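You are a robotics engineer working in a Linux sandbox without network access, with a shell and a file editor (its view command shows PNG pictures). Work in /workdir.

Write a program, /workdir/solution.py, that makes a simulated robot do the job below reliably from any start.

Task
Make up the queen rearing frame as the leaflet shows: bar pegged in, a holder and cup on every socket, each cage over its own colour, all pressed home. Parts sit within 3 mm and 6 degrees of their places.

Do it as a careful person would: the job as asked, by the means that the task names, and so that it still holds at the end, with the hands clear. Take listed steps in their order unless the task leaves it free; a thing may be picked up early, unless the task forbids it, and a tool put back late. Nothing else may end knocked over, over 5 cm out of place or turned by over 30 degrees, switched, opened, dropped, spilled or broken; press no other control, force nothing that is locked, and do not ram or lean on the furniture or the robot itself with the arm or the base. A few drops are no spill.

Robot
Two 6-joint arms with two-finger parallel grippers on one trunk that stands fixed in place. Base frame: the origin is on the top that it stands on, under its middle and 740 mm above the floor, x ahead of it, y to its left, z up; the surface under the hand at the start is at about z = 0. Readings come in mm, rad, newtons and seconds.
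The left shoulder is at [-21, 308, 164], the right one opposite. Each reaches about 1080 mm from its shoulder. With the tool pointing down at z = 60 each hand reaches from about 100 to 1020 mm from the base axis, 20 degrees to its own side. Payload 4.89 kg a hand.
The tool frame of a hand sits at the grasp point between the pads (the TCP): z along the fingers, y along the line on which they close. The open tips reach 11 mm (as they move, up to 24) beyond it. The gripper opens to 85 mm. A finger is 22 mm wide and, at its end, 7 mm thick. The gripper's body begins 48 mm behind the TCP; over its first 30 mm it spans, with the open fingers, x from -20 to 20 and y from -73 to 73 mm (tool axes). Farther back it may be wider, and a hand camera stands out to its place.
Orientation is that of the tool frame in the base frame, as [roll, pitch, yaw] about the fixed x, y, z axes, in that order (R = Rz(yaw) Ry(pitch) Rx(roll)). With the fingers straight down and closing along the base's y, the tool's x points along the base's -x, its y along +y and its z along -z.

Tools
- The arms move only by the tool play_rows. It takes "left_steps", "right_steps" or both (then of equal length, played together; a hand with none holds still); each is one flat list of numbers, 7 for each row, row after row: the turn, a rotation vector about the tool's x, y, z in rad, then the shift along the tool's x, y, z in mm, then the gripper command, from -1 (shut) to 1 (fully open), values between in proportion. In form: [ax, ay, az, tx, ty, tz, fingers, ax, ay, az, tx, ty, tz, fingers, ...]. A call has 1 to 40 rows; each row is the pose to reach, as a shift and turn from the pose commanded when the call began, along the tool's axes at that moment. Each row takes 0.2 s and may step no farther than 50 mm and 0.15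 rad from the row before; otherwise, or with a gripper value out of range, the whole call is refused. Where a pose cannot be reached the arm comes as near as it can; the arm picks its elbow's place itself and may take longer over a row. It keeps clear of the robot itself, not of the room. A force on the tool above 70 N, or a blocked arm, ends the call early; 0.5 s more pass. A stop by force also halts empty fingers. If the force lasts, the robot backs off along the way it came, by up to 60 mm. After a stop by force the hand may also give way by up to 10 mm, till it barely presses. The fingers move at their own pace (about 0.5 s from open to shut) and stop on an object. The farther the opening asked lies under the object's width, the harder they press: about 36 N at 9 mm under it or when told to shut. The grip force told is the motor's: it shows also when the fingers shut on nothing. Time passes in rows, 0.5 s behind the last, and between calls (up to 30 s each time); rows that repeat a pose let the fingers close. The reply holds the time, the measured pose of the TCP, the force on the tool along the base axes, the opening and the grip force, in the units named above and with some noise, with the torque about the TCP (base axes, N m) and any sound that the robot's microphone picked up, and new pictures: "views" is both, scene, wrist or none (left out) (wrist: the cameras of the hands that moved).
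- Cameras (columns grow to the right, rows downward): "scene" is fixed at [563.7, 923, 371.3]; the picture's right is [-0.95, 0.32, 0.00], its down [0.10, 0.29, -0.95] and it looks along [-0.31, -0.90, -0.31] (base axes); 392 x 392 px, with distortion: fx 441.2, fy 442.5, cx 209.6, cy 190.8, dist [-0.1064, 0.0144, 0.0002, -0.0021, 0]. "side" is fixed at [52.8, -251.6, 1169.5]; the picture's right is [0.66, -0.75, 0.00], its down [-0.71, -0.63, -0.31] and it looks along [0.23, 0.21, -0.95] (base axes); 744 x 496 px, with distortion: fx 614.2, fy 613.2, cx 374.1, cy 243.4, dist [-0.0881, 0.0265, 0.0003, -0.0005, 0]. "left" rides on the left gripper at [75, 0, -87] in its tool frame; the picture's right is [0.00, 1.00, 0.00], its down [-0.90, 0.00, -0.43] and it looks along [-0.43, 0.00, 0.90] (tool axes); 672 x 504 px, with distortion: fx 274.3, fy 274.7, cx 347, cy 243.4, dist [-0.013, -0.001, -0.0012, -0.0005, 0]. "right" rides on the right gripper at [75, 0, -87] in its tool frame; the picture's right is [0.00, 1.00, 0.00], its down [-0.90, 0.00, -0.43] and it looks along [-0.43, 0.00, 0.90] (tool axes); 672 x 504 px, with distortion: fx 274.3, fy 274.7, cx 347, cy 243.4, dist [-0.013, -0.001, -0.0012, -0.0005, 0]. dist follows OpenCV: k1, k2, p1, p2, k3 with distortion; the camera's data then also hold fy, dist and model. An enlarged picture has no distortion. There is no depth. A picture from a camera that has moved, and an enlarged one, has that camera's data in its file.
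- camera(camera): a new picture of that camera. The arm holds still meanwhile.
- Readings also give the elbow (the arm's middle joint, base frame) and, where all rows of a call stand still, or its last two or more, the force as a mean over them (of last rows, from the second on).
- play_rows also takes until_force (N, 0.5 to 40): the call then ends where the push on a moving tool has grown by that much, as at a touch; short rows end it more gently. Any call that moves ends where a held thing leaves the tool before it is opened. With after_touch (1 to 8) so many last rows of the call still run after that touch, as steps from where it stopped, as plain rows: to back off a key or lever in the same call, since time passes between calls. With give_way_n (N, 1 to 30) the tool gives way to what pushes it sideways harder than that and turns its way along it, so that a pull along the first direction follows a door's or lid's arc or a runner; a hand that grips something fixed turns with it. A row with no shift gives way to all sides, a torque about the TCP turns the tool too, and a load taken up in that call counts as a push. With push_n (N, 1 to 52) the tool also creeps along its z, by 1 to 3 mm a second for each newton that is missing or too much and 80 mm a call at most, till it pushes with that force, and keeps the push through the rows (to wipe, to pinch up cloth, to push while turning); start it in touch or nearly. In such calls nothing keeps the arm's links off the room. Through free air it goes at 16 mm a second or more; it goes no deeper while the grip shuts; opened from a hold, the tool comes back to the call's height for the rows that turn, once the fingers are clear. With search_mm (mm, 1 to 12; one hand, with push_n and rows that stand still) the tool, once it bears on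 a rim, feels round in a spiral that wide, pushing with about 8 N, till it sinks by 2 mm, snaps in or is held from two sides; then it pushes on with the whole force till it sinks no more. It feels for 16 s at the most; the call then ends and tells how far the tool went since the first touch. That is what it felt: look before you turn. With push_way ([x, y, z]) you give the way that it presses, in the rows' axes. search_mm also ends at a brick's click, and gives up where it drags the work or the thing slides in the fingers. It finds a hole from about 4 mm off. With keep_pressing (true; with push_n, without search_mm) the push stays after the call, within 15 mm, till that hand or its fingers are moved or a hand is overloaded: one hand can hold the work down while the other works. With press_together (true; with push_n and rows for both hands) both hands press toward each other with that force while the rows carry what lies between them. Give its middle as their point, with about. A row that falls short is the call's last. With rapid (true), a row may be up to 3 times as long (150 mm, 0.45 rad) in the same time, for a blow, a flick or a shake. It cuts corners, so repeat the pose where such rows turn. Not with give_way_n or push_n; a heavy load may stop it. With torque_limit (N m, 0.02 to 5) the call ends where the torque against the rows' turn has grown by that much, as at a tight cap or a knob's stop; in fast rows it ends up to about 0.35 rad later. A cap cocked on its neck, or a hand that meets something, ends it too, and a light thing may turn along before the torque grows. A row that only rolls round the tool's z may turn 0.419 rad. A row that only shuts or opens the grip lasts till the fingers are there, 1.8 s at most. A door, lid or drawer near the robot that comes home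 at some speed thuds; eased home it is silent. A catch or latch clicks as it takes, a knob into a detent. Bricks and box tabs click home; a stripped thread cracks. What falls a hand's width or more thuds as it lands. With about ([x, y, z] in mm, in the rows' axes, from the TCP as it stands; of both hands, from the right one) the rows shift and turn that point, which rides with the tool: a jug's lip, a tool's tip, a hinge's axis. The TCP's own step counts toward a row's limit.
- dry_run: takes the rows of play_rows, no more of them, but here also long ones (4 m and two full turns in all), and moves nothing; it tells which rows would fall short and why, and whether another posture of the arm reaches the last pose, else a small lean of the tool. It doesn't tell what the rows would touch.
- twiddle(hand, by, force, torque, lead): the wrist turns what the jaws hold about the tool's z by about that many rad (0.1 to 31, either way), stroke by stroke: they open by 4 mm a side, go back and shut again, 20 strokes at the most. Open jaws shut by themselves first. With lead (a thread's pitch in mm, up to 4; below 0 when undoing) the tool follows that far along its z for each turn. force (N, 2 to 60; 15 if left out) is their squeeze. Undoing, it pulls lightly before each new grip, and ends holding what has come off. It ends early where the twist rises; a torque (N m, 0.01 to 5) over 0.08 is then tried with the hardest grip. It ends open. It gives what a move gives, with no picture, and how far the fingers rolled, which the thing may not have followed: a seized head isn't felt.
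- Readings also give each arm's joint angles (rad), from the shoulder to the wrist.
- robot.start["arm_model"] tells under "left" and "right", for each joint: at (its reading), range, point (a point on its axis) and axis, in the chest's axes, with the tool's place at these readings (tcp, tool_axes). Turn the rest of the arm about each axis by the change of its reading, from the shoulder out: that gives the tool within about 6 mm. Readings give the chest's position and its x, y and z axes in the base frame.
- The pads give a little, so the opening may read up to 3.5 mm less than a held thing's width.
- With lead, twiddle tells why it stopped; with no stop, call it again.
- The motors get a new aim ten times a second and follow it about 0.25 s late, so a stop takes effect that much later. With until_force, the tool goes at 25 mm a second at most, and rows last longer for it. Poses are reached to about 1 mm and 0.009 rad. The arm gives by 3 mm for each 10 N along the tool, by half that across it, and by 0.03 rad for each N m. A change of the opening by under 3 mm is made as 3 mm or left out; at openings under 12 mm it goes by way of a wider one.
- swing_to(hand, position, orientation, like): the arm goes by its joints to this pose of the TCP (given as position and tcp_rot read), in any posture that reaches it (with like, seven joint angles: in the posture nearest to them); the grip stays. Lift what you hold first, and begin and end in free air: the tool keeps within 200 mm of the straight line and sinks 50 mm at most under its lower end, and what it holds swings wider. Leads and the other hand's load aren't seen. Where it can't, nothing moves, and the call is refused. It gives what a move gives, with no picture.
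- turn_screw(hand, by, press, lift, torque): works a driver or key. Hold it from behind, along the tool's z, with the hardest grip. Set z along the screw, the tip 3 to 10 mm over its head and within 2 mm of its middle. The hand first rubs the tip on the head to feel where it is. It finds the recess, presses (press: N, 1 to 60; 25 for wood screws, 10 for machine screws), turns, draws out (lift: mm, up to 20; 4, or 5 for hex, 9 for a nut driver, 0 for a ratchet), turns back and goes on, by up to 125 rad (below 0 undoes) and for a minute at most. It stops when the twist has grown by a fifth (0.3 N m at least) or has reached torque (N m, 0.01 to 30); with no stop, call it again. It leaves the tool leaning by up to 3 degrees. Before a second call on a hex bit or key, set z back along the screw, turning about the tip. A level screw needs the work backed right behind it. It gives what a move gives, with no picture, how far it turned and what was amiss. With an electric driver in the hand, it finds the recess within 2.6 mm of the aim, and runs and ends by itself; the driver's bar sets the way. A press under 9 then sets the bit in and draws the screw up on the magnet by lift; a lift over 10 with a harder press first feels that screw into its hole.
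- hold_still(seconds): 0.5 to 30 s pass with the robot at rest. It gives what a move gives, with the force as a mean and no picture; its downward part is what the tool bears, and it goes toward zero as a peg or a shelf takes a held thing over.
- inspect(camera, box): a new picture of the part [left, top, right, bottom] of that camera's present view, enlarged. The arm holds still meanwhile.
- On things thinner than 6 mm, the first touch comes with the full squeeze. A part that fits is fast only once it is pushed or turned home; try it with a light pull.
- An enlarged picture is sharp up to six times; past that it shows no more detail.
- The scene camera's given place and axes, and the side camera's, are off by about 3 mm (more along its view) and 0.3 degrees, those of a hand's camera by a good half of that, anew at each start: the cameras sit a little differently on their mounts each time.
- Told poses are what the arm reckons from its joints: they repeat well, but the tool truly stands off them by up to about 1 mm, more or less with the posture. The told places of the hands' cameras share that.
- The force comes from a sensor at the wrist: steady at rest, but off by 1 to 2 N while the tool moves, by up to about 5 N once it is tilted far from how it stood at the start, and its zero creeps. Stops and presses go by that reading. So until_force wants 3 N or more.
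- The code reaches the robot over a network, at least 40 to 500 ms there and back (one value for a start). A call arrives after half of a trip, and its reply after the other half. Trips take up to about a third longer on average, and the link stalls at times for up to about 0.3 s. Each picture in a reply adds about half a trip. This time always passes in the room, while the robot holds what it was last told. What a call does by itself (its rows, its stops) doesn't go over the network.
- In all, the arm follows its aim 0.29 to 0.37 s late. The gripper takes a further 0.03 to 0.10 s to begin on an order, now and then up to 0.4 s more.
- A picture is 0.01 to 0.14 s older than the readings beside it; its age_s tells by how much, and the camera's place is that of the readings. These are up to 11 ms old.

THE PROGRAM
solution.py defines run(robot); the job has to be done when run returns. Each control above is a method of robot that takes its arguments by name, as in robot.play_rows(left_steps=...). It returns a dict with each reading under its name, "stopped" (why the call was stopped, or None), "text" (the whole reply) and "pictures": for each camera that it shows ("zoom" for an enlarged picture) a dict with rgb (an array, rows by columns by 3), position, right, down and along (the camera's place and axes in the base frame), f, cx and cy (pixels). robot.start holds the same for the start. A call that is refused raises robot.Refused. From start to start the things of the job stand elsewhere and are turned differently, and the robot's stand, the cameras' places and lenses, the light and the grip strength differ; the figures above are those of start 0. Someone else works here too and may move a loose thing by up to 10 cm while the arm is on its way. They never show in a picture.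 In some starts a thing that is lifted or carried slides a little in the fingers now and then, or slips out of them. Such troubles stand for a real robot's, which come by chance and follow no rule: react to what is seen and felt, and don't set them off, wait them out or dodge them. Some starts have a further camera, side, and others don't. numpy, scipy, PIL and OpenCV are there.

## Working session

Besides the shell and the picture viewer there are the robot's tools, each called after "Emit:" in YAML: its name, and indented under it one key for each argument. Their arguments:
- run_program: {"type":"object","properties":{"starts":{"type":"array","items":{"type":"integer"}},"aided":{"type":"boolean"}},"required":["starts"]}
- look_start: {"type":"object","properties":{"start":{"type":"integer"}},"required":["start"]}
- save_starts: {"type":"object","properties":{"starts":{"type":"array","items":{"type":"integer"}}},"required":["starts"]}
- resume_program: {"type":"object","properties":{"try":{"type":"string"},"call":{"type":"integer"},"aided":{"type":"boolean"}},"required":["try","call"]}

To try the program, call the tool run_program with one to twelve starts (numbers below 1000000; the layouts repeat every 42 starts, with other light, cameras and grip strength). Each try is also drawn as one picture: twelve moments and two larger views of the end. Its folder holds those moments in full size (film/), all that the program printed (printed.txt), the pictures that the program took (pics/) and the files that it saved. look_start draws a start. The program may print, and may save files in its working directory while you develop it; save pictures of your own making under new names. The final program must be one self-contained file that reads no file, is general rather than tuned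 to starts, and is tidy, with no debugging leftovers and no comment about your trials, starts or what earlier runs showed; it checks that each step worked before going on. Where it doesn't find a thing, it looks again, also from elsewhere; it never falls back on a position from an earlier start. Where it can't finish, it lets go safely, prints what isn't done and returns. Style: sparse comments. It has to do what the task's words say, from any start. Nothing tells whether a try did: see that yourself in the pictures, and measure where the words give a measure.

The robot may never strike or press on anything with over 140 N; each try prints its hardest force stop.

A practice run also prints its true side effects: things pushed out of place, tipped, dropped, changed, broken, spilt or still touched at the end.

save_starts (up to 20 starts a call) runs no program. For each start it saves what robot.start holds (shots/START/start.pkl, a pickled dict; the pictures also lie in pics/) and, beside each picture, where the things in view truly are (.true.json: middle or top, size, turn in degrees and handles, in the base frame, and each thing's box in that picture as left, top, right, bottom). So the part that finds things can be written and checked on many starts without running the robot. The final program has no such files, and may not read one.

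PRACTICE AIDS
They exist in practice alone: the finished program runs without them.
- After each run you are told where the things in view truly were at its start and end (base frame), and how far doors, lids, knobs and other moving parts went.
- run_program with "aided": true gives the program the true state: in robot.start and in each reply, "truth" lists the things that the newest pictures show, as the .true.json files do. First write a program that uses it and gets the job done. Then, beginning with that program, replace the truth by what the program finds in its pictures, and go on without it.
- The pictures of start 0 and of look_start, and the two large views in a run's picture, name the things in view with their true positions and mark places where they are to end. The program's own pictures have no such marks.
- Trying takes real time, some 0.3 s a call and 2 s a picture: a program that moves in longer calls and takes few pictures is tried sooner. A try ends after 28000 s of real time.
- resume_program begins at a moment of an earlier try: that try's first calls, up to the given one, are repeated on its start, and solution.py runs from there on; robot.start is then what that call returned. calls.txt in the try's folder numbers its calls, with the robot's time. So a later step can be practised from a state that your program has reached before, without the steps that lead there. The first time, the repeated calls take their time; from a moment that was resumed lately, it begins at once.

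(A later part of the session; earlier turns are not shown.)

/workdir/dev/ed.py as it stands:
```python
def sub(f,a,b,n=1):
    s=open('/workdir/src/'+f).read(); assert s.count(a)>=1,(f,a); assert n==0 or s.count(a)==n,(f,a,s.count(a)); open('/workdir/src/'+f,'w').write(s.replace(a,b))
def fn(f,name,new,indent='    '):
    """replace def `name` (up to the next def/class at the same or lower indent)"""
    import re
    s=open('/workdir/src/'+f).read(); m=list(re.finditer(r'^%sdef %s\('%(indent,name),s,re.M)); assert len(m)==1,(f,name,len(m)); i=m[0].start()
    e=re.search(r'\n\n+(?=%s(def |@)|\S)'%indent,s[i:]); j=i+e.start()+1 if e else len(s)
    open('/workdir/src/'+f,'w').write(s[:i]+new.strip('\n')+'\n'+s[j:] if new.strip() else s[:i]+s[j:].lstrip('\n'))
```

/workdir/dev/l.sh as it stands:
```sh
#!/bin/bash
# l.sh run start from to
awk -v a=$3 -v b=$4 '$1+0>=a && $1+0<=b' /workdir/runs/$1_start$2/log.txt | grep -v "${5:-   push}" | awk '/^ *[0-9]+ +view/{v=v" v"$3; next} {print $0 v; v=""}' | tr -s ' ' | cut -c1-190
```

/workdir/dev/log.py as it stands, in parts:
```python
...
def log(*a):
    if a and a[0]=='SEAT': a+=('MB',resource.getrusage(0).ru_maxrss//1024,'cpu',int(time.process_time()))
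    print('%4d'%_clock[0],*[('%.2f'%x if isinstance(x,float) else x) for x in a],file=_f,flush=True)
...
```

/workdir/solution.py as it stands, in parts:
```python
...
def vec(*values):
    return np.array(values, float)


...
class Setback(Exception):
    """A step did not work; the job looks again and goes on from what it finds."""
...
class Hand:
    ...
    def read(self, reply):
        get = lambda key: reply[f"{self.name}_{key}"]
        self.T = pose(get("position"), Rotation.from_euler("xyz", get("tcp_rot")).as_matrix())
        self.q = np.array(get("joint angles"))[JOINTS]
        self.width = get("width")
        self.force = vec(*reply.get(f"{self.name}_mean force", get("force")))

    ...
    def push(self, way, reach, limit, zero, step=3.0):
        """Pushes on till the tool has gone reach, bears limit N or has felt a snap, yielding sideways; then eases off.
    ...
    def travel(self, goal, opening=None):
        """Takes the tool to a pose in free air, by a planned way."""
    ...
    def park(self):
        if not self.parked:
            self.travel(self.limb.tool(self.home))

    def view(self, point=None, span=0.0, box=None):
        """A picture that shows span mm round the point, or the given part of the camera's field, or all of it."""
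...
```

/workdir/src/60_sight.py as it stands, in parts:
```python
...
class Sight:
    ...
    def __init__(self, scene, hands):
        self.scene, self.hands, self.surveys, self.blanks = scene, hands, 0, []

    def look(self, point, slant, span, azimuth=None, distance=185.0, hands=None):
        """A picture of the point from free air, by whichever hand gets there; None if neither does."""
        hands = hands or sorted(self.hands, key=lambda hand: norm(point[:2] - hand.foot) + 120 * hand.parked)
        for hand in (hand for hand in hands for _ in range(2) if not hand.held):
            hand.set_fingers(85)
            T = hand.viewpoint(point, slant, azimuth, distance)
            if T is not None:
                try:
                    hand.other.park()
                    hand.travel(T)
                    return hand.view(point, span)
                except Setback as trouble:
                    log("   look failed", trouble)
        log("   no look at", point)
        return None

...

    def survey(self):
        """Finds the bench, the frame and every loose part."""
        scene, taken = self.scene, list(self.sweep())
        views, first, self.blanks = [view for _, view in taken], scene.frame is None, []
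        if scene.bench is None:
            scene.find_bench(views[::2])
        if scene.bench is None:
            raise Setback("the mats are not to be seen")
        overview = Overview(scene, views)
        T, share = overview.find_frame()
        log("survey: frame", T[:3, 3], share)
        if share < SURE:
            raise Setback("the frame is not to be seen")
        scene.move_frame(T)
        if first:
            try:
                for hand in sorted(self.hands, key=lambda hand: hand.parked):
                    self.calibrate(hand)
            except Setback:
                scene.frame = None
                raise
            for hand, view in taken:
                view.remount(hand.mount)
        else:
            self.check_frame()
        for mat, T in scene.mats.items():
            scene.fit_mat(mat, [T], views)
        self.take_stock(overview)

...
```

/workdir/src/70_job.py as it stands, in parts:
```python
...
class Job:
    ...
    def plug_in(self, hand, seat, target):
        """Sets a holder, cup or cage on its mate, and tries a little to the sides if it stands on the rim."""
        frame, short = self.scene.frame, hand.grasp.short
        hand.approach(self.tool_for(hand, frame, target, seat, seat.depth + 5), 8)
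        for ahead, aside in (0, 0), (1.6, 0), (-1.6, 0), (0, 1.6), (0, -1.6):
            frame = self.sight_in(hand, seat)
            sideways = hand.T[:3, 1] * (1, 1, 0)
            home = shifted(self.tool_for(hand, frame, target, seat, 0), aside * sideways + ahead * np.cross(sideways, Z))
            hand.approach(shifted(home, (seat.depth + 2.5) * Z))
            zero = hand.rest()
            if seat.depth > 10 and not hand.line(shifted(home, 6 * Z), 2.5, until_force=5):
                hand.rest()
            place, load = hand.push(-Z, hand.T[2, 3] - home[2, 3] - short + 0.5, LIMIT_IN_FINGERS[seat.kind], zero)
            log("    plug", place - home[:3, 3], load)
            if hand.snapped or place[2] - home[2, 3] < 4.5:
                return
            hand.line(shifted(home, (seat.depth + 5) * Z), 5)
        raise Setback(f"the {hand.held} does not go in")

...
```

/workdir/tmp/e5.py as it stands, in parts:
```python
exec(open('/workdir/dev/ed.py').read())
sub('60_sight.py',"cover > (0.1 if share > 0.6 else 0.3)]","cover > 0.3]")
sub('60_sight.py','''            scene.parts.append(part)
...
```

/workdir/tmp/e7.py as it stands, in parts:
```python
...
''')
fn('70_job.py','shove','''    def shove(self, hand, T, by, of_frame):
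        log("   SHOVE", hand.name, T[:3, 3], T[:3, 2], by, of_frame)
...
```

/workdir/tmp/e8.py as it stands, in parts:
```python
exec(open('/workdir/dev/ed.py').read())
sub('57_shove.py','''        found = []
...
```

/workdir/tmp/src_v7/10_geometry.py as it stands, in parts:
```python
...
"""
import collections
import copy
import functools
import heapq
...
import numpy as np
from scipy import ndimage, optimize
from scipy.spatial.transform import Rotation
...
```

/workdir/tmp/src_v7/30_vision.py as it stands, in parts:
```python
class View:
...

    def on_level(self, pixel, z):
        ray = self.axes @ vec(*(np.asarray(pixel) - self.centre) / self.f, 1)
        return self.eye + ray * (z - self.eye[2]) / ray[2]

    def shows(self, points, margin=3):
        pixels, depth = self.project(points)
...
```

Emit:
resume_program:
  try: "049_start89"
  call: 886

```text
start 89: the program ran to its end; ended at 2150 s after 130 calls; force stops 0; side effects: none; picture: runs/052_start89/film.png
truly, at the start (base frame, mm): rearing frame middle [374.0, 2.0, 41.0], turned -150.0 degrees; cell bar middle [462.0, 345.0, 19.0], turned -91.0 degrees; locking peg middle [405.0, 407.0, 15.0], turned -6.0 degrees; locking peg middle [340.0, 490.0, 15.0], turned 42.0 degrees; cell cup middle [401.0, -242.0, 17.0], turned -135.0 degrees; cell cup middle [389.0, -403.0, 17.0], turned 172.0 degrees; cell cup middle [393.0, -372.0, 17.0], turned 54.0 degrees; cell cup middle [342.0, -259.0, 17.0], turned -25.0 degrees; cell cup middle [340.0, -201.0, 17.0], turned -90.0 degrees; cup holder middle [207.0, 348.0, 8.0], turned 75.0 degrees; queen cage middle [527.0, -386.0, 20.0], turned -14.0 degrees; cup holder middle [213.0, 458.0, 11.0], turned 166.0 degrees;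 queen cage middle [385.0, -312.0, 20.0], turned -175.0 degrees; cup holder middle [243.0, 153.0, 8.0], turned -133.0 degrees; queen cage middle [400.0, -174.0, 20.0], turned -152.0 degrees; cup holder middle [234.0, 345.0, 16.0], turned -58.0 degrees
truly, at the end (base frame, mm): rearing frame middle [372.0, 0.0, 41.0], turned -150.0 degrees; cell bar middle [372.0, 0.0, 61.0], turned -150.0 degrees; locking peg middle [474.0, 68.0, 66.0], turned -150.0 degrees; locking peg middle [262.0, -55.0, 66.0], turned -149.0 degrees; cell cup middle [296.0, -44.0, 88.0], turned -71.0 degrees; cell cup middle [411.0, 21.0, 88.0], turned 148.0 degrees; cell cup middle [373.0, 0.0, 88.0], turned -78.0 degrees; cell cup middle [334.0, -23.0, 88.0], turned -7.0 degrees; cell cup middle [376.0, -16.0, 6.0], turned 64.0 degrees; cup holder middle [410.0, 22.0, 76.0], turned 176.0 degrees; queen cage middle [523.0, -391.0, 19.0], turned -99.0 degrees; cup holder middle [448.0, 44.0, 76.0], turned -39.0 degrees; queen cage middle [379.0, -321.0, 20.0], turned 106.0 degrees; cup holder middle [296.0, -44.0, 76.0], turned 59.0 degrees; queen cage middle [379.0, -169.0, 20.0], turned 159.0 degrees; cup holder middle [372.0, 0.0, 76.0], turned 49.0 degrees
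Not done: the cup on white, the cage on blue, the cage on green, the cage on red, the cage on yellow, the cage on white
```

```bash
cd /workdir; dev/l.sh 052 89 0 3000 push | cut -c1-220
```

```text
 0 TEST cup [374.1 -28.3 5.7] True
 0 SHOVE left [360.7 -51.8 28.7] [ 0.3 0.3 -0.9] [28.6 16.5 0. ] False
1814 stopped: stopped in row 12 (left hand): the force on the tool changed by as muc [384.1 -38.1 29.2] [ 1. 0.9 -0.6]
1817 rise
1828 frame [ 1.2 -0.5 -0.3] -0.13 0.70 v0 v1
1828 SETBACK the cup is not where it was
1840 patch orange [449. 93.] 139 [('cup', 0.28, 0.09), ('peg', 0.07, 0.04)] v2 v3 v4 v5
1853 patch orange [388. -19.] 35 [('cup', 0.54, 0.61), ('peg', 0.11, 0.06)] v6 v7
1853 -> cup [385.3 -16.5 5.4] [-1. 0.3 -0. ]
1870 short [340. 640. 330.] [334.6 638.5 330.9] [-1.1 -0.4 1.9 1.5 1.6 -1.1]
1879 patch white [ 319. -115.] 99 [('holder', 0.0, 0.0), ('cage', 0.0, 0.0)] v8 v9
1879 TEST red cage [ 399.2 -173.7 19.8] True
1879 SHOVE left [ 436.9 -158.3 40.7] [ 0.1 -0.3 -1. ] [-33. -0. 0.] False
1915 frame [ 0.2 -0.1 -0. ] -0.05 0.69 v10 v11
1915 SETBACK the red cage is not where it was
1930 gone yellow cage [ 384.5 -311.5 19.8] v12
1937 patch yellow [ 378. -316.] 898 [('cage', 0.82, 0.86)] v13 v14 v15
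1937 -> yellow cage [ 379.6 -311.7 19.7] [-0.9 -0.5 0. ]
1946 patch green [ 499. -307.] 164 [('cage', 0.77, 0.23)] v16 v17
1955 patch red [ 378. -169.] 800 [('cage', 0.78, 0.98)] v18 v19
1955 -> red cage [ 378.7 -168.4 19.3] [-0.3 -0.9 0. ]
1964 patch white [255. -96.] 191 [('holder', 0.0, 0.0), ('cage', 0.0, 0.0)] v20 v21
1964 TEST yellow cage [ 379.6 -311.7 19.7] True
1964 SHOVE left [ 401.7 -269. 40.1] [ 0.2 -0.2 -1. ] [-23.3 -23.3 0. ] False
2008 frame [-0. 0. 0.] 0.02 0.70 v22 v23
2008 SETBACK the yellow cage is not where it was
2026 patch yellow [ 379. -321.] 792 [('cage', 0.82, 0.86)] v24 v25 v26 v27
2026 -> yellow cage [ 378.8 -320.2 19.7] [-1. -0.3 0. ]
2036 patch orange [285. -81.] 26 [('cup', 0.0, 0.0), ('peg', 0.15, 0.01)] v28 v29
2051 patch white [237. -56.] 36 [('holder', 0.0, 0.0), ('cage', 0.0, 0.0)] v30 v31
2068 patch orange [480. 19.] 266 [('cup', 0.0, 0.0), ('peg', 0.0, 0.0)] v32 v33
2068 TEST cup [385.3 -16.5 5.4] True
2068 SHOVE left [405. -22.4 31.4] [ 0.3 0.2 -0.9] [-28.6 -16.5 0. ] False
2109 frame [-0.1 -0.1 -0.2] -0.06 0.72 v34 v35
2109 SETBACK the cup is not where it was
2131 patch white [ 336. -111.] 169 [('holder', 0.02, 0.15), ('cage', 0.0, 0.0)] v36 v37 v38 v39
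2142 patch white [ 278. -105.] 249 [('holder', 0.0, 0.0), ('cage', 0.0, 0.0)] v40 v41
```

```bash
cd /workdir; cat > tmp/e.py <<'E'
exec(open('/workdir/dev/ed.py').read())
sub('10_geometry.py','from scipy import ndimage, optimize','from scipy import ndimage')
sub('10_geometry.py','import collections\n','import collections\nimport contextlib\n')
sub('60_sight.py','''                try:
                    hand.other.park()
                    hand.travel(T)
                    return hand.view(point, span)
                except Setback as trouble:
                    log("   look failed", trouble)
''','''                with contextlib.suppress(Setback):
                    hand.other.park()
                    hand.travel(T)
                    return hand.view(point, span)
''')
sub('60_sight.py','''                except Setback as trouble:
                    log("   survey pose failed", x, y, trouble)
''','''                except Setback:
''')
fn('70_job.py','survey','''    def survey(self):
        for _ in range(3):
            with contextlib.suppress(Setback):
                return self.sight.survey()
        return self.sight.survey()
''')
E
python3 tmp/e.py
cat >> dev/log.py <<'E'
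def _si(self,*a): Exception.__init__(self,*a); log('      RAISED',*a,'in',sys._getframe(2).f_code.co_name,sys._getframe(3).f_code.co_name)
Setback.__init__=_si
E
cat > dev/lint.py <<'E'
import ast,collections,re,builtins
src=open('/workdir/solution.py').read(); tree=ast.parse(src)
loads=collections.Counter(); attrs=collections.Counter()
for n in ast.walk(tree):
    if isinstance(n,ast.Name) and isinstance(n.ctx,ast.Load): loads[n.id]+=1
    if isinstance(n,ast.Attribute) and isinstance(n.ctx,ast.Load): attrs[n.attr]+=1
top=set()
for n in tree.body:
    if isinstance(n,(ast.FunctionDef,ast.ClassDef)): top.add(n.name)
    elif isinstance(n,(ast.Import,ast.ImportFrom)): top|={a.asname or a.name for a in n.names}
    elif isinstance(n,ast.Assign): top|={x.id for t in n.targets for x in ast.walk(t) if isinstance(x,ast.Name)}
print('unused top',[t for t in top if not loads[t]])
for c in tree.body:
    if isinstance(c,ast.ClassDef):
        for m in c.body:
            if isinstance(m,ast.FunctionDef) and not attrs[m.name] and not m.name.startswith('__'): print('unused method',c.name,m.name)
print('unused attrs',{n.attr for n in ast.walk(tree) if isinstance(n,ast.Attribute) and isinstance(n.ctx,ast.Store) and not attrs[n.attr]})
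fs=[n for n in tree.body if isinstance(n,ast.FunctionDef)]+[m for c in tree.body if isinstance(c,ast.ClassDef) for m in c.body if isinstance(m,ast.FunctionDef)]
for f in fs:
    st={n.id for n in ast.walk(f) if isinstance(n,ast.Name) and isinstance(n.ctx,ast.Store)}|{a.arg for a in ast.walk(f) if isinstance(a,ast.arg)}|{n.name for n in ast.walk(f) if isinstance(n,(ast.ExceptHandler,ast.FunctionDef)) and n.name and n is not f}
    ld={n.id for n in ast.walk(f) if isinstance(n,ast.Name) and isinstance(n.ctx,ast.Load)}
    if st-ld-{'_','self'}: print('unused local',f.name,st-ld-{'_','self'})
    if ld-st-top-set(dir(builtins)): print('UNDEFINED',f.name,ld-st-top-set(dir(builtins)))
L=src.splitlines(); print(len(L),'lines; longest',max(map(len,L)),'over 140:',sum(len(l)>140 for l in L))
E
./build.sh final; python3 dev/lint.py
```

```text
unused top ['run']
unused method View on_level
unused attrs set()
unused local plug_in {'load'}
2339 lines; longest 151 over 140: 6
```

```bash
cd /workdir; cat > tmp/e.py <<'E'
exec(open('/workdir/dev/ed.py').read())
sub('30_vision.py','''    def on_level(self, pixel, z):
        ray = self.axes @ vec(*(np.asarray(pixel) - self.centre) / self.f, 1)
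        return self.eye + ray * (z - self.eye[2]) / ray[2]

''','')
sub('70_job.py','''            place, load = hand.push(-Z, hand.T[2, 3] - home[2, 3] - short + 0.5''','''            place, _ = hand.push(-Z, hand.T[2, 3] - home[2, 3] - short + 0.5''')
sub('70_job.py','''log("    plug", place - home[:3, 3], load)''','''log("    plug", place - home[:3, 3], _)''')
E
python3 tmp/e.py; ./build.sh final; python3 dev/lint.py; awk 'length>140' solution.py; ./build.sh dev; cat dev/sum.py; df -h /workdir | tail -1; du -sh runs
```

```text
unused top ['run']
unused attrs set()
2335 lines; longest 151 over 140: 6
        solids += [solid for seat in self.seats if seat.doubtful and not seat.part for solid in solids_of(SHAPES[seat.kind], self.frame @ seat.T)]
            starts = [turned(shifted(T, by * Z), lean * np.cross(T[:3, 2], Z) / LENGTH[kind], middle) for by in (-2, 2) for lean in (-6, 0, 6)]
        for spin, short in itertools.product(ALL_ROUND[::6] if seat.kind != "bar" else [0], (0, 2.0) if seat.kind in ("holder", "cup") else [0]):
        return np.inf if room < 2 else 0.25 * max(12 - room, 0) + 0.5 * max(abs(qs[0][5]) - 2.4, 0) + 2 * max(abs(qs[0][4] - np.pi / 2) - 0.7, 0)
        spots = [p * (1, 1, 0) + scene.level(p) * Z for p in spots if all(scene.level(p + 35 * d) == scene.level(p) for d in (X, -X, Y, -Y))]
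        spots.sort(key=lambda p: 0.3 * norm(p - self.part.middle) + abs(min(norm(p[:2] - foot) for foot in scene.feet) - 440) + 2 * max(250 - p[0], 0))
import re,glob,sys,collections
import numpy as np
P=collections.defaultdict(list)
for f in sorted(glob.glob('runs/'+sys.argv[1]+'*/log.txt')):
    L=open(f).read().split('\n'); n=f.split('/')[1][9:]; out=[]; pegs=''
    for l in L:
        t=l[:4].strip(); l=re.sub(r'\s+',' ',l[5:]).strip()
        if m:=re.match(r'PINCH \w+ (\S+) (\S+)',l): out.append(f'{t}:pinch {m[1][:3]}/{m[2][:3]}')
        elif l.startswith('TRUE PEGS'): pegs=re.findall(r'\], (\d+)\)',l)
        elif l.startswith('survey: frame') or l.startswith('SHOVE'): out.append(f'{t}:{l[:6]}')
        elif m:=re.match(r'PRESS (\w+) (\S+) (\S+)( snap)?',l):
            P[m[1]].append(float(m[2]))
            if abs(float(m[2]))>1.3 or (m[1] in('holder','cage') and not m[4]) or (m[1]=='cup' and m[4]): out.append(f'{t}:{l}')
        elif re.match(r'HEARD|SETBACK|RECOVERY|SURVEY|stopped|Traceback|no look|gone',l): out.append(f'{t}:{l[:48]}'.replace('SETBACK the','!').replace('stopped: stopped in row','stop'))
        elif (m:=re.match(r'peg short (\S+) (\S+)',l)) and float(m[1])>3: out.append(f'{t}:{l}')
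        elif l.startswith('cpu'): out.append(l)
    print(n,' | '.join(out),pegs)
for k,v in P.items(): print(k,len(v),np.percentile(v,[0,10,50,90,100]).round(1))
/dev/vda        252G  5.9G   76G   8% /
4.1G	runs
```

Emit:
run_program:
  starts: [100,101,102,103,105,106,107,108,109,111,112,114]

```text
start 100: the program ran to its end; ended at 2570 s after 1249 calls; force stops 0; side effects: none; picture: runs/053_start100/film.png
truly, at the start (base frame, mm): rearing frame middle [309.0, 38.0, 41.0], turned 18.0 degrees; cell bar middle [492.0, 432.0, 19.0], turned 83.0 degrees; locking peg middle [315.0, 332.0, 15.0], turned -32.0 degrees; locking peg middle [382.0, 446.0, 15.0], turned 47.0 degrees; cell cup middle [331.0, -151.0, 17.0], turned -173.0 degrees; cell cup middle [352.0, -211.0, 17.0], turned -66.0 degrees; cell cup middle [480.0, -231.0, 17.0], turned -50.0 degrees; cell cup middle [494.0, -403.0, 17.0], turned 149.0 degrees; cell cup middle [426.0, -298.0, 17.0], turned 115.0 degrees; cup holder middle [220.0, 426.0, 8.0], turned -164.0 degrees; queen cage middle [361.0, -261.0, 20.0], turned 152.0 degrees; cup holder middle [168.0, 357.0, 8.0], turned -36.0 degrees; queen cage middle [410.0, -409.0, 19.0], turned -171.0 degrees; cup holder middle [221.0, 280.0, 11.0], turned 171.0 degrees; queen cage middle [337.0, -104.0, 16.0], turned -14.0 degrees; cup holder middle [247.0, 233.0, 16.0], turned 97.0 degrees
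truly, at the end (base frame, mm): rearing frame middle [310.0, 40.0, 41.0], turned 18.0 degrees; cell bar middle [309.0, 40.0, 61.0], turned 18.0 degrees; locking peg middle [429.0, 71.0, 66.0], turned 18.0 degrees; locking peg middle [197.0, -4.0, 66.0], turned 18.0 degrees; cell cup middle [393.0, 68.0, 88.0], turned -147.0 degrees; cell cup middle [350.0, 53.0, 88.0], turned -43.0 degrees; cell cup middle [309.0, 41.0, 88.0], turned 88.0 degrees; cell cup middle [224.0, 13.0, 88.0], turned -133.0 degrees; cell cup middle [267.0, 27.0, 88.0], turned 160.0 degrees; cup holder middle [225.0, 13.0, 76.0], turned 28.0 degrees; queen cage middle [225.0, 13.0, 99.0], turned -100.0 degrees; cup holder middle [267.0, 27.0, 76.0], turned 60.0 degrees; queen cage middle [267.0, 27.0, 99.0], turned -70.0 degrees; cup holder middle [351.0, 54.0, 76.0], turned 82.0 degrees; queen cage middle [309.0, 40.0, 99.0], turned -93.0 degrees; cup holder middle [393.0, 67.0, 76.0], turned 110.0 degrees
the cage on blue: the blue cage has moved in the fingers; looking again
The frame is made up.

start 101: the program ran to its end; ended at 2094 s after 1224 calls; force stops 0; side effects: none; picture: runs/053_start101/film.png
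truly, at the start (base frame, mm): rearing frame middle [374.0, 149.0, 41.0], turned -3.0 degrees; cell bar middle [490.0, 388.0, 19.0], turned -100.0 degrees; locking peg middle [384.0, 518.0, 15.0], turned 170.0 degrees; locking peg middle [360.0, 414.0, 15.0], turned -87.0 degrees; cell cup middle [396.0, -103.0, 17.0], turned -166.0 degrees; cell cup middle [323.0, -293.0, 17.0], turned 92.0 degrees; cell cup middle [356.0, -198.0, 17.0], turned -125.0 degrees; cell cup middle [334.0, -28.0, 9.0], turned -84.0 degrees; cell cup middle [330.0, -240.0, 17.0], turned -87.0 degrees; cup holder middle [188.0, 537.0, 8.0], turned -145.0 degrees; queen cage middle [509.0, -208.0, 20.0], turned -1.0 degrees; cup holder middle [272.0, 558.0, 16.0], turned 72.0 degrees; queen cage middle [432.0, -304.0, 20.0], turned 156.0 degrees; cup holder middle [211.0, 357.0, 8.0], turned 132.0 degrees; queen cage middle [498.0, -84.0, 20.0], turned 173.0 degrees; cup holder middle [257.0, 433.0, 16.0], turned -46.0 degrees
truly, at the end (base frame, mm): rearing frame middle [376.0, 150.0, 41.0], turned -3.0 degrees; cell bar middle [376.0, 150.0, 61.0], turned -3.0 degrees; locking peg middle [498.0, 135.0, 66.0], turned -4.0 degrees; locking peg middle [254.0, 150.0, 66.0], turned -3.0 degrees; cell cup middle [420.0, 147.0, 88.0], turned -124.0 degrees; cell cup middle [288.0, 155.0, 88.0], turned 139.0 degrees; cell cup middle [377.0, 150.0, 88.0], turned -58.0 degrees; cell cup middle [464.0, 145.0, 88.0], turned 144.0 degrees; cell cup middle [332.0, 153.0, 88.0], turned -61.0 degrees; cup holder middle [420.0, 148.0, 76.0], turned -37.0 degrees; queen cage middle [289.0, 156.0, 99.0], turned -111.0 degrees; cup holder middle [288.0, 156.0, 76.0], turned 70.0 degrees; queen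 cage middle [332.0, 153.0, 99.0], turned -111.0 degrees; cup holder middle [464.0, 145.0, 76.0], turned 102.0 degrees; queen cage middle [376.0, 150.0, 99.0], turned 118.0 degrees; cup holder middle [332.0, 153.0, 76.0], turned 57.0 degrees
The frame is made up.

start 102: the program ran to its end; ended at 2384 s after 1316 calls; force stops 0; side effects: none; picture: runs/053_start102/film.png
truly, at the start (base frame, mm): rearing frame middle [370.0, 130.0, 41.0], turned -90.0 degrees; cell bar middle [521.0, 508.0, 19.0], turned -91.0 degrees; locking peg middle [416.0, 445.0, 15.0], turned -70.0 degrees; locking peg middle [480.0, 352.0, 15.0], turned 92.0 degrees; cell cup middle [479.0, -182.0, 17.0], turned 22.0 degrees; cell cup middle [471.0, -124.0, 17.0], turned 137.0 degrees; cell cup middle [467.0, -96.0, 17.0], turned 168.0 degrees; cell cup middle [488.0, -255.0, 17.0], turned 68.0 degrees; cell cup middle [505.0, -306.0, 17.0], turned -165.0 degrees; cup holder middle [174.0, 466.0, 8.0], turned 14.0 degrees; queen cage middle [398.0, -212.0, 20.0], turned 22.0 degrees; cup holder middle [192.0, 548.0, 8.0], turned 158.0 degrees; queen cage middle [389.0, -324.0, 18.0], turned -161.0 degrees; cup holder middle [180.0, 326.0, 8.0], turned 45.0 degrees; queen cage middle [491.0, 69.0, 12.0], turned -25.0 degrees; cup holder middle [260.0, 264.0, 8.0], turned -48.0 degrees
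truly, at the end (base frame, mm): rearing frame middle [373.0, 129.0, 41.0], turned -89.0 degrees; cell bar middle [374.0, 128.0, 61.0], turned -89.0 degrees; locking peg middle [364.0, 251.0, 66.0], turned -89.0 degrees; locking peg middle [368.0, 7.0, 66.0], turned -89.0 degrees; cell cup middle [373.0, 128.0, 88.0], turned 121.0 degrees; cell cup middle [374.0, 84.0, 88.0], turned -157.0 degrees; cell cup middle [375.0, 40.0, 88.0], turned 144.0 degrees; cell cup middle [373.0, 172.0, 88.0], turned -76.0 degrees; cell cup middle [372.0, 216.0, 88.0], turned 47.0 degrees; cup holder middle [372.0, 216.0, 76.0], turned 101.0 degrees; queen cage middle [372.0, 216.0, 99.0], turned 2.0 degrees; cup holder middle [375.0, 40.0, 76.0], turned -88.0 degrees; queen cage middle [373.0, 172.0, 99.0], turned 44.0 degrees; cup holder middle [373.0, 172.0, 76.0], turned 119.0 degrees; queen cage middle [374.0, 128.0, 99.0], turned 28.0 degrees; cup holder middle [374.0, 84.0, 76.0], turned 87.0 degrees
the cage on red: the right arm did not arrive: it fell short; looking again
The frame is made up.

start 103: the program ran to its end; ended at 2322 s after 1285 calls; force stops 0; side effects: none; picture: runs/053_start103/film.png
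truly, at the start (base frame, mm): rearing frame middle [371.0, 33.0, 41.0], turned -88.0 degrees; cell bar middle [464.0, 385.0, 19.0], turned -102.0 degrees; locking peg middle [343.0, 419.0, 15.0], turned 48.0 degrees; locking peg middle [270.0, 494.0, 9.0], turned -37.0 degrees; cell cup middle [369.0, -355.0, 17.0], turned -116.0 degrees; cell cup middle [440.0, -283.0, 17.0], turned 77.0 degrees; cell cup middle [415.0, -317.0, 17.0], turned -169.0 degrees; cell cup middle [313.0, -402.0, 17.0], turned 89.0 degrees; cell cup middle [378.0, -264.0, 17.0], turned 61.0 degrees; queen cage middle [500.0, -396.0, 20.0], turned -86.0 degrees; cup holder middle [290.0, 385.0, 19.0], turned -90.0 degrees; queen cage middle [382.0, -300.0, 20.0], turned -86.0 degrees; cup holder middle [219.0, 154.0, 8.0], turned 42.0 degrees; queen cage middle [487.0, 46.0, 12.0], turned 71.0 degrees; cup holder middle [265.0, 244.0, 16.0], turned -25.0 degrees; queen cage middle [309.0, -151.0, 20.0], turned -34.0 degrees
truly, at the end (base frame, mm): rearing frame middle [372.0, 32.0, 41.0], turned -88.0 degrees; cell bar middle [371.0, 32.0, 61.0], turned -88.0 degrees; locking peg middle [360.0, 153.0, 66.0], turned -88.0 degrees; locking peg middle [368.0, -89.0, 66.0], turned -88.0 degrees; cell cup middle [369.0, 76.0, 88.0], turned -151.0 degrees; cell cup middle [372.0, -12.0, 88.0], turned -153.0 degrees; cell cup middle [371.0, 32.0, 88.0], turned 153.0 degrees; cell cup middle [368.0, 120.0, 88.0], turned 120.0 degrees; cell cup middle [374.0, -56.0, 88.0], turned 49.0 degrees; cup holder middle [368.0, 120.0, 76.0], turned 103.0 degrees; queen cage middle [368.0, 120.0, 99.0], turned -22.0 degrees; cup holder middle [374.0, -55.0, 76.0], turned -134.0 degrees; queen cage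 middle [370.0, 76.0, 99.0], turned -32.0 degrees; cup holder middle [373.0, -12.0, 76.0], turned 72.0 degrees; queen cage middle [371.0, 32.0, 99.0], turned 122.0 degrees; cup holder middle [370.0, 76.0, 76.0], turned 88.0 degrees
The frame is made up.

start 105: the program ran to its end; ended at 2338 s after 1272 calls; force stops 0; side effects: none; picture: runs/053_start105/film.png
truly, at the start (base frame, mm): rearing frame middle [357.0, -69.0, 41.0], turned -91.0 degrees; cell bar middle [465.0, 235.0, 19.0], turned -90.0 degrees; locking peg middle [389.0, 356.0, 15.0], turned -134.0 degrees; locking peg middle [516.0, 216.0, 15.0], turned -128.0 degrees; cell cup middle [343.0, -354.0, 17.0], turned -10.0 degrees; cell cup middle [440.0, -362.0, 17.0], turned 33.0 degrees; cell cup middle [500.0, -441.0, 17.0], turned 32.0 degrees; cell cup middle [468.0, -369.0, 17.0], turned -76.0 degrees; cell cup middle [507.0, -498.0, 17.0], turned -85.0 degrees; cup holder middle [240.0, 262.0, 16.0], turned 52.0 degrees; queen cage middle [383.0, -491.0, 19.0], turned -178.0 degrees; cup holder middle [135.0, 275.0, 8.0], turned -115.0 degrees; queen cage middle [455.0, -438.0, 20.0], turned 123.0 degrees; cup holder middle [245.0, 168.0, 16.0], turned 0.0 degrees; queen cage middle [484.0, -184.0, 12.0], turned 11.0 degrees; cup holder middle [264.0, 127.0, 16.0], turned 76.0 degrees
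truly, at the end (base frame, mm): rearing frame middle [359.0, -70.0, 41.0], turned -91.0 degrees; cell bar middle [358.0, -71.0, 61.0], turned -91.0 degrees; locking peg middle [350.0, -192.0, 66.0], turned -91.0 degrees; locking peg middle [353.0, 51.0, 66.0], turned -91.0 degrees; cell cup middle [357.0, -158.0, 88.0], turned 42.0 degrees; cell cup middle [358.0, -114.0, 88.0], turned 84.0 degrees; cell cup middle [359.0, -26.0, 88.0], turned -161.0 degrees; cell cup middle [359.0, -71.0, 88.0], turned -77.0 degrees; cell cup middle [360.0, 18.0, 88.0], turned 66.0 degrees; cup holder middle [358.0, -71.0, 76.0], turned 51.0 degrees; queen cage middle [360.0, 17.0, 99.0], turned 3.0 degrees; cup holder middle [360.0, 17.0, 76.0], turned 100.0 degrees; queen cage middle [359.0, -27.0, 99.0], turned 31.0 degrees; cup holder middle [357.0, -159.0, 76.0], turned 48.0 degrees; queen cage middle [358.0, -71.0, 99.0], turned -32.0 degrees; cup holder middle [359.0, -27.0, 76.0], turned -133.0 degrees
the peg at the blue end: the peg lies a little differently; looking again
the holder on yellow: the holder is not where it was; looking again
the cage on blue: the blue cage has moved in the fingers; looking again
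The frame is made up.

start 106: the program ran to its end; ended at 2179 s after 1143 calls; force stops 0; side effects: none; picture: runs/053_start106/film.png
truly, at the start (base frame, mm): rearing frame middle [347.0, -87.0, 41.0], turned -178.0 degrees; cell bar middle [480.0, 154.0, 19.0], turned -89.0 degrees; locking peg middle [536.0, 245.0, 7.0], turned -168.0 degrees; locking peg middle [415.0, 234.0, 15.0], turned -33.0 degrees; cell cup middle [477.0, -362.0, 17.0], turned 158.0 degrees; cell cup middle [398.0, -456.0, 17.0], turned -129.0 degrees; cell cup middle [385.0, -522.0, 9.0], turned 175.0 degrees; cell cup middle [469.0, -332.0, 17.0], turned -48.0 degrees; cell cup middle [433.0, -302.0, 17.0], turned 35.0 degrees; cup holder middle [257.0, 313.0, 16.0], turned -42.0 degrees; queen cage middle [383.0, -404.0, 20.0], turned -151.0 degrees; cup holder middle [85.0, 295.0, 8.0], turned 86.0 degrees; queen cage middle [527.0, -420.0, 19.0], turned 64.0 degrees; cup holder middle [118.0, 80.0, 8.0], turned 160.0 degrees; queen cage middle [445.0, -205.0, 16.0], turned 25.0 degrees; cup holder middle [165.0, 93.0, 8.0], turned 127.0 degrees
truly, at the end (base frame, mm): rearing frame middle [347.0, -89.0, 41.0], turned -179.0 degrees; cell bar middle [346.0, -89.0, 61.0], turned -179.0 degrees; locking peg middle [225.0, -84.0, 66.0], turned -180.0 degrees; locking peg middle [469.0, -79.0, 66.0], turned -179.0 degrees; cell cup middle [302.0, -90.0, 88.0], turned -148.0 degrees; cell cup middle [346.0, -89.0, 88.0], turned -114.0 degrees; cell cup middle [390.0, -88.0, 88.0], turned -150.0 degrees; cell cup middle [258.0, -91.0, 88.0], turned 107.0 degrees; cell cup middle [434.0, -87.0, 88.0], turned 163.0 degrees; cup holder middle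 [434.0, -87.0, 76.0], turned 57.0 degrees; queen cage middle [434.0, -87.0, 99.0], turned -64.0 degrees; cup holder middle [346.0, -89.0, 76.0], turned 72.0 degrees; queen cage middle [390.0, -88.0, 99.0], turned 4.0 degrees; cup holder middle [258.0, -91.0, 76.0], turned 47.0 degrees; queen cage middle [346.0, -89.0, 99.0], turned -64.0 degrees; cup holder middle [302.0, -90.0, 76.0], turned 46.0 degrees
the cup on blue: the cup is not where it was; looking again
The frame is made up.

start 107: the program ran to its end; ended at 2442 s after 1276 calls; force stops 0; side effects: none; picture: runs/053_start107/film.png
truly, at the start (base frame, mm): rearing frame middle [328.0, -94.0, 41.0], turned 172.0 degrees; cell bar middle [489.0, 325.0, 19.0], turned -13.0 degrees; locking peg middle [320.0, 179.0, 15.0], turned -4.0 degrees; locking peg middle [426.0, 171.0, 15.0], turned -4.0 degrees; cell cup middle [457.0, -511.0, 17.0], turned -161.0 degrees; cell cup middle [493.0, -421.0, 17.0], turned -34.0 degrees; cell cup middle [338.0, -500.0, 17.0], turned -30.0 degrees; cell cup middle [385.0, -410.0, 17.0], turned 11.0 degrees; cell cup middle [505.0, -486.0, 17.0], turned 92.0 degrees; cup holder middle [149.0, 260.0, 8.0], turned 2.0 degrees; queen cage middle [512.0, -366.0, 19.0], turned 158.0 degrees; cup holder middle [255.0, 341.0, 16.0], turned -43.0 degrees; queen cage middle [437.0, -355.0, 20.0], turned -104.0 degrees; cup holder middle [244.0, 108.0, 16.0], turned -117.0 degrees; queen cage middle [493.0, -276.0, 20.0], turned -76.0 degrees; cup holder middle [150.0, 119.0, 8.0], turned 121.0 degrees
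truly, at the end (base frame, mm): rearing frame middle [326.0, -97.0, 41.0], turned 172.0 degrees; cell bar middle [326.0, -96.0, 61.0], turned 172.0 degrees; locking peg middle [448.0, -106.0, 66.0], turned 172.0 degrees; locking peg middle [207.0, -72.0, 66.0], turned 172.0 degrees; cell cup middle [413.0, -108.0, 88.0], turned 27.0 degrees; cell cup middle [283.0, -90.0, 88.0], turned -4.0 degrees; cell cup middle [326.0, -97.0, 88.0], turned 161.0 degrees; cell cup middle [239.0, -84.0, 88.0], turned -2.0 degrees; cell cup middle [369.0, -103.0, 88.0], turned -51.0 degrees; cup holder middle [369.0, -102.0, 76.0], turned 63.0 degrees; queen cage middle [413.0, -108.0, 99.0], turned -65.0 degrees; cup holder middle [413.0, -108.0, 76.0], turned 96.0 degrees; queen cage middle [369.0, -102.0, 99.0], turned -41.0 degrees; cup holder middle [282.0, -90.0, 76.0], turned 60.0 degrees; queen cage middle [326.0, -96.0, 99.0], turned 25.0 degrees; cup holder middle [239.0, -84.0, 76.0], turned 52.0 degrees
The frame is made up.

start 108: the program ran to its end; ended at 2644 s after 1350 calls; force stops 0; side effects: none; picture: runs/053_start108/film.png
truly, at the start (base frame, mm): rearing frame middle [376.0, -79.0, 41.0], turned -90.0 degrees; cell bar middle [487.0, 239.0, 19.0], turned 80.0 degrees; locking peg middle [331.0, 292.0, 15.0], turned -3.0 degrees; locking peg middle [331.0, 168.0, 15.0], turned -166.0 degrees; cell cup middle [303.0, -449.0, 17.0], turned -178.0 degrees; cell cup middle [323.0, -519.0, 17.0], turned -36.0 degrees; cell cup middle [508.0, -500.0, 17.0], turned 100.0 degrees; cell cup middle [341.0, -380.0, 17.0], turned -129.0 degrees; cell cup middle [320.0, -424.0, 17.0], turned 92.0 degrees; cup holder middle [99.0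, 269.0, 8.0], turned 105.0 degrees; queen cage middle [469.0, -507.0, 20.0], turned 110.0 degrees; cup holder middle [251.0, 309.0, 16.0], turned 36.0 degrees; queen cage middle [437.0, -459.0, 20.0], turned 140.0 degrees; cup holder middle [258.0, 245.0, 16.0], turned 163.0 degrees; queen cage middle [481.0, -246.0, 20.0], turned 108.0 degrees; cup holder middle [242.0, 170.0, 16.0], turned -25.0 degrees
truly, at the end (base frame, mm): rearing frame middle [384.0, -50.0, 41.0], turned -90.0 degrees; cell bar middle [384.0, -51.0, 61.0], turned -90.0 degrees; locking peg middle [376.0, -172.0, 66.0], turned -90.0 degrees; locking peg middle [376.0, 72.0, 66.0], turned -90.0 degrees; cell cup middle [384.0, -51.0, 88.0], turned -129.0 degrees; cell cup middle [383.0, 37.0, 88.0], turned 73.0 degrees; cell cup middle [384.0, -7.0, 88.0], turned -116.0 degrees; cell cup middle [383.0, -139.0, 88.0], turned 93.0 degrees; cell cup middle [383.0, -95.0, 88.0], turned -180.0 degrees; cup holder middle [384.0, -95.0, 76.0], turned 60.0 degrees; queen cage middle [383.0, 37.0, 99.0], turned -34.0 degrees; cup holder middle [383.0, 37.0, 76.0], turned 100.0 degrees; queen cage middle [383.0, -7.0, 99.0], turned -4.0 degrees; cup holder middle [384.0, -139.0, 76.0], turned 71.0 degrees; queen cage middle [384.0, -51.0, 99.0], turned -113.0 degrees; cup holder middle [383.0, -7.0, 76.0], turned 49.0 degrees
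the bar: the bar is not in the fingers; looking again
the cage on red: the red cage is not where it was; looking again
The frame is made up.

start 109: the program ran to its end; ended at 3830 s after 1870 calls; force stops 0; side effects: none; picture: runs/053_start109/film.png
truly, at the start (base frame, mm): rearing frame middle [317.0, -115.0, 41.0], turned 163.0 degrees; cell bar middle [404.0, 182.0, 19.0], turned -90.0 degrees; locking peg middle [336.0, 286.0, 15.0], turned -45.0 degrees; locking peg middle [350.0, 164.0, 15.0], turned -179.0 degrees; cell cup middle [321.0, -413.0, 17.0], turned 73.0 degrees; cell cup middle [388.0, -457.0, 17.0], turned 168.0 degrees; cell cup middle [297.0, -320.0, 17.0], turned 114.0 degrees; cell cup middle [458.0, -396.0, 17.0], turned 50.0 degrees; cell cup middle [451.0, -530.0, 17.0], turned 15.0 degrees; cup holder middle [182.0, 283.0, 16.0], turned 179.0 degrees; queen cage middle [306.0, -555.0, 20.0], turned -11.0 degrees; cup holder middle [85.0, 265.0, 8.0], turned 2.0 degrees; queen cage middle [252.0, -293.0, 20.0], turned -159.0 degrees; cup holder middle [240.0, 11.0, 8.0], turned -18.0 degrees; queen cage middle [380.0, -286.0, 20.0], turned 15.0 degrees; cup holder middle [231.0, 54.0, 16.0], turned -95.0 degrees
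truly, at the end (base frame, mm): rearing frame middle [314.0, -115.0, 41.0], turned 163.0 degrees; cell bar middle [314.0, -115.0, 61.0], turned 163.0 degrees; locking peg middle [200.0, -71.0, 66.0], turned 162.0 degrees; locking peg middle [433.0, -145.0, 66.0], turned 163.0 degrees; cell cup middle [272.0, -102.0, 88.0], turned 38.0 degrees; cell cup middle [356.0, -129.0, 88.0], turned -168.0 degrees; cell cup middle [230.0, -89.0, 88.0], turned 117.0 degrees; cell cup middle [314.0, -115.0, 88.0], turned 4.0 degrees; cell cup middle [398.0, -142.0, 88.0], turned -74.0 degrees; cup holder middle [230.0, -89.0, 76.0], turned 75.0 degrees; queen cage middle [398.0, -141.0, 99.0], turned -37.0 degrees; cup holder middle [398.0, -141.0, 76.0], turned 71.0 degrees; queen cage middle [356.0, -128.0, 99.0], turned -59.0 degrees; cup holder middle [314.0, -115.0, 76.0], turned 105.0 degrees; queen cage middle [314.0, -115.0, 99.0], turned 7.0 degrees; cup holder middle [356.0, -128.0, 76.0], turned -47.0 degrees
the holder on blue: the holder is not in the fingers; looking again
the holder on red: the holder is not in its place; looking again
the holder on red: the right hand met something; looking again
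the holder on red: the right hand met something; looking again
the holder on red: the right hand met something; looking again
the holder on red: the right hand met something; looking again
the holder on red: the right hand met something; looking again
the holder on red: the right hand met something; looking again
the cup on white: the cup is not in the fingers; looking again
the cage on green: the green cage is not where it was; looking again
The frame is made up.

start 111: the program ran to its end; ended at 2080 s after 1183 calls; force stops 0; side effects: none; picture: runs/053_start111/film.png
truly, at the start (base frame, mm): rearing frame middle [379.0, -64.0, 41.0], turned -93.0 degrees; cell bar middle [457.0, 292.0, 19.0], turned 87.0 degrees; locking peg middle [361.0, 302.0, 15.0], turned -160.0 degrees; locking peg middle [411.0, 315.0, 15.0], turned 3.0 degrees; cell cup middle [517.0, -484.0, 17.0], turned 119.0 degrees; cell cup middle [367.0, -522.0, 9.0], turned -85.0 degrees; cell cup middle [440.0, -383.0, 17.0], turned 4.0 degrees; cell cup middle [515.0, -525.0, 9.0], turned -131.0 degrees; cell cup middle [374.0, -317.0, 17.0], turned 126.0 degrees; cup holder middle [297.0, 206.0, 16.0], turned -99.0 degrees; queen cage middle [384.0, -458.0, 20.0], turned 131.0 degrees; cup holder middle [132.0, 267.0, 8.0], turned -8.0 degrees; queen cage middle [337.0, -258.0, 19.0], turned -159.0 degrees; cup holder middle [120.0, 124.0, 8.0], turned 176.0 degrees; queen cage middle [386.0, -277.0, 20.0], turned 4.0 degrees; cup holder middle [179.0, 75.0, 8.0], turned 66.0 degrees
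truly, at the end (base frame, mm): rearing frame middle [381.0, -66.0, 41.0], turned -94.0 degrees; cell bar middle [380.0, -66.0, 61.0], turned -94.0 degrees; locking peg middle [382.0, 56.0, 66.0], turned -94.0 degrees; locking peg middle [365.0, -187.0, 66.0], turned -94.0 degrees; cell cup middle [381.0, -66.0, 88.0], turned -108.0 degrees; cell cup middle [384.0, -23.0, 88.0], turned -99.0 degrees; cell cup middle [378.0, -110.0, 88.0], turned -55.0 degrees; cell cup middle [386.0, 21.0, 88.0], turned 63.0 degrees; cell cup middle [375.0, -154.0, 88.0], turned -32.0 degrees; cup holder middle [383.0, -23.0, 76.0], turned 164.0 degrees; queen cage middle [386.0, 21.0, 99.0], turned 107.0 degrees; cup holder middle [386.0, 21.0, 76.0], turned 98.0 degrees; queen cage middle [383.0, -23.0, 99.0], turned 10.0 degrees; cup holder middle [378.0, -110.0, 76.0], turned 56.0 degrees; queen cage middle [380.0, -66.0, 99.0], turned -36.0 degrees; cup holder middle [380.0, -66.0, 76.0], turned 52.0 degrees
The frame is made up.

start 112: the program ran to its end; ended at 2395 s after 1310 calls; force stops 0; side effects: none; picture: runs/053_start112/film.png
truly, at the start (base frame, mm): rearing frame middle [311.0, -58.0, 41.0], turned 148.0 degrees; cell bar middle [442.0, 344.0, 19.0], turned 14.0 degrees; locking peg middle [404.0, 201.0, 15.0], turned 28.0 degrees; locking peg middle [509.0, 171.0, 15.0], turned -79.0 degrees; cell cup middle [472.0, -523.0, 9.0], turned -72.0 degrees; cell cup middle [358.0, -476.0, 17.0], turned 15.0 degrees; cell cup middle [464.0, -340.0, 17.0], turned -136.0 degrees; cell cup middle [340.0, -291.0, 17.0], turned -158.0 degrees; cell cup middle [367.0, -323.0, 17.0], turned 85.0 degrees; cup holder middle [155.0, 261.0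, 8.0], turned 101.0 degrees; queen cage middle [368.0, -189.0, 12.0], turned -136.0 degrees; cup holder middle [255.0, 329.0, 16.0], turned 78.0 degrees; queen cage middle [490.0, -416.0, 20.0], turned -116.0 degrees; cup holder middle [257.0, 142.0, 16.0], turned 50.0 degrees; queen cage middle [397.0, -286.0, 20.0], turned -180.0 degrees; cup holder middle [209.0, 199.0, 8.0], turned 124.0 degrees
truly, at the end (base frame, mm): rearing frame middle [307.0, -61.0, 41.0], turned 149.0 degrees; cell bar middle [308.0, -61.0, 61.0], turned 149.0 degrees; locking peg middle [417.0, -117.0, 66.0], turned 150.0 degrees; locking peg middle [207.0, 8.0, 66.0], turned 149.0 degrees; cell cup middle [384.0, -105.0, 88.0], turned 88.0 degrees; cell cup middle [346.0, -83.0, 88.0], turned -69.0 degrees; cell cup middle [308.0, -60.0, 88.0], turned -163.0 degrees; cell cup middle [232.0, -16.0, 88.0], turned -150.0 degrees; cell cup middle [270.0, -38.0, 88.0], turned 32.0 degrees; cup holder middle [270.0, -38.0, 76.0], turned 59.0 degrees; queen cage middle [384.0, -105.0, 99.0], turned -124.0 degrees; cup holder middle [346.0, -83.0, 76.0], turned -107.0 degrees; queen cage middle [346.0, -83.0, 99.0], turned -34.0 degrees; cup holder middle [384.0, -105.0, 76.0], turned 71.0 degrees; queen cage middle [308.0, -61.0, 99.0], turned 2.0 degrees; cup holder middle [232.0, -16.0, 76.0], turned -101.0 degrees
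the peg at the blue end: the peg does not go through its holes; looking again
the peg at the blue end: the peg is not in its place; looking again
The frame is made up.

start 114: the program ran to its end; ended at 2694 s after 1246 calls; force stops 0; side effects: none; picture: runs/053_start114/film.png
truly, at the start (base frame, mm): rearing frame middle [318.0, 129.0, 41.0], turned 139.0 degrees; cell bar middle [465.0, 435.0, 19.0], turned -90.0 degrees; locking peg middle [389.0, 418.0, 15.0], turned 51.0 degrees; locking peg middle [402.0, 524.0, 15.0], turned -6.0 degrees; cell cup middle [382.0, -235.0, 17.0], turned -27.0 degrees; cell cup middle [522.0, -287.0, 17.0], turned 150.0 degrees; cell cup middle [373.0, -265.0, 17.0], turned -1.0 degrees; cell cup middle [310.0, -146.0, 17.0], turned -149.0 degrees; cell cup middle [369.0, -324.0, 9.0], turned -3.0 degrees; cup holder middle [300.0, 465.0, 16.0], turned 160.0 degrees; queen cage middle [476.0, -314.0, 20.0], turned -14.0 degrees; cup holder middle [179.0, 482.0, 8.0], turned 156.0 degrees; queen cage middle [382.0, -160.0, 20.0], turned 107.0 degrees; cup holder middle [275.0, 416.0, 16.0], turned 116.0 degrees; queen cage middle [403.0, -50.0, 20.0], turned -19.0 degrees; cup holder middle [204.0, 377.0, 8.0], turned 12.0 degrees
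truly, at the end (base frame, mm): rearing frame middle [317.0, 129.0, 41.0], turned 139.0 degrees; cell bar middle [316.0, 129.0, 61.0], turned 139.0 degrees; locking peg middle [414.0, 56.0, 66.0], turned 140.0 degrees; locking peg middle [229.0, 214.0, 66.0], turned 139.0 degrees; cell cup middle [283.0, 158.0, 88.0], turned 126.0 degrees; cell cup middle [383.0, 72.0, 88.0], turned 37.0 degrees; cell cup middle [316.0, 129.0, 88.0], turned -120.0 degrees; cell cup middle [250.0, 187.0, 88.0], turned 97.0 degrees; cell cup middle [349.0, 101.0, 88.0], turned -97.0 degrees; cup holder middle [250.0, 187.0, 76.0], turned 47.0 degrees; queen cage middle [383.0, 72.0, 99.0], turned -129.0 degrees; cup holder middle [283.0, 158.0, 76.0], turned 4.0 degrees; queen cage middle [350.0, 101.0, 99.0], turned -29.0 degrees; cup holder middle [316.0, 129.0, 76.0], turned -22.0 degrees; queen cage middle [316.0, 129.0, 99.0], turned -90.0 degrees; cup holder middle [383.0, 72.0, 76.0], turned -29.0 degrees
the holder on yellow: the left hand fell short; looking again
the holder on yellow: the left hand fell short; looking again
the cage on white: the white cage is not where it was; looking again
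The frame is made up.
```

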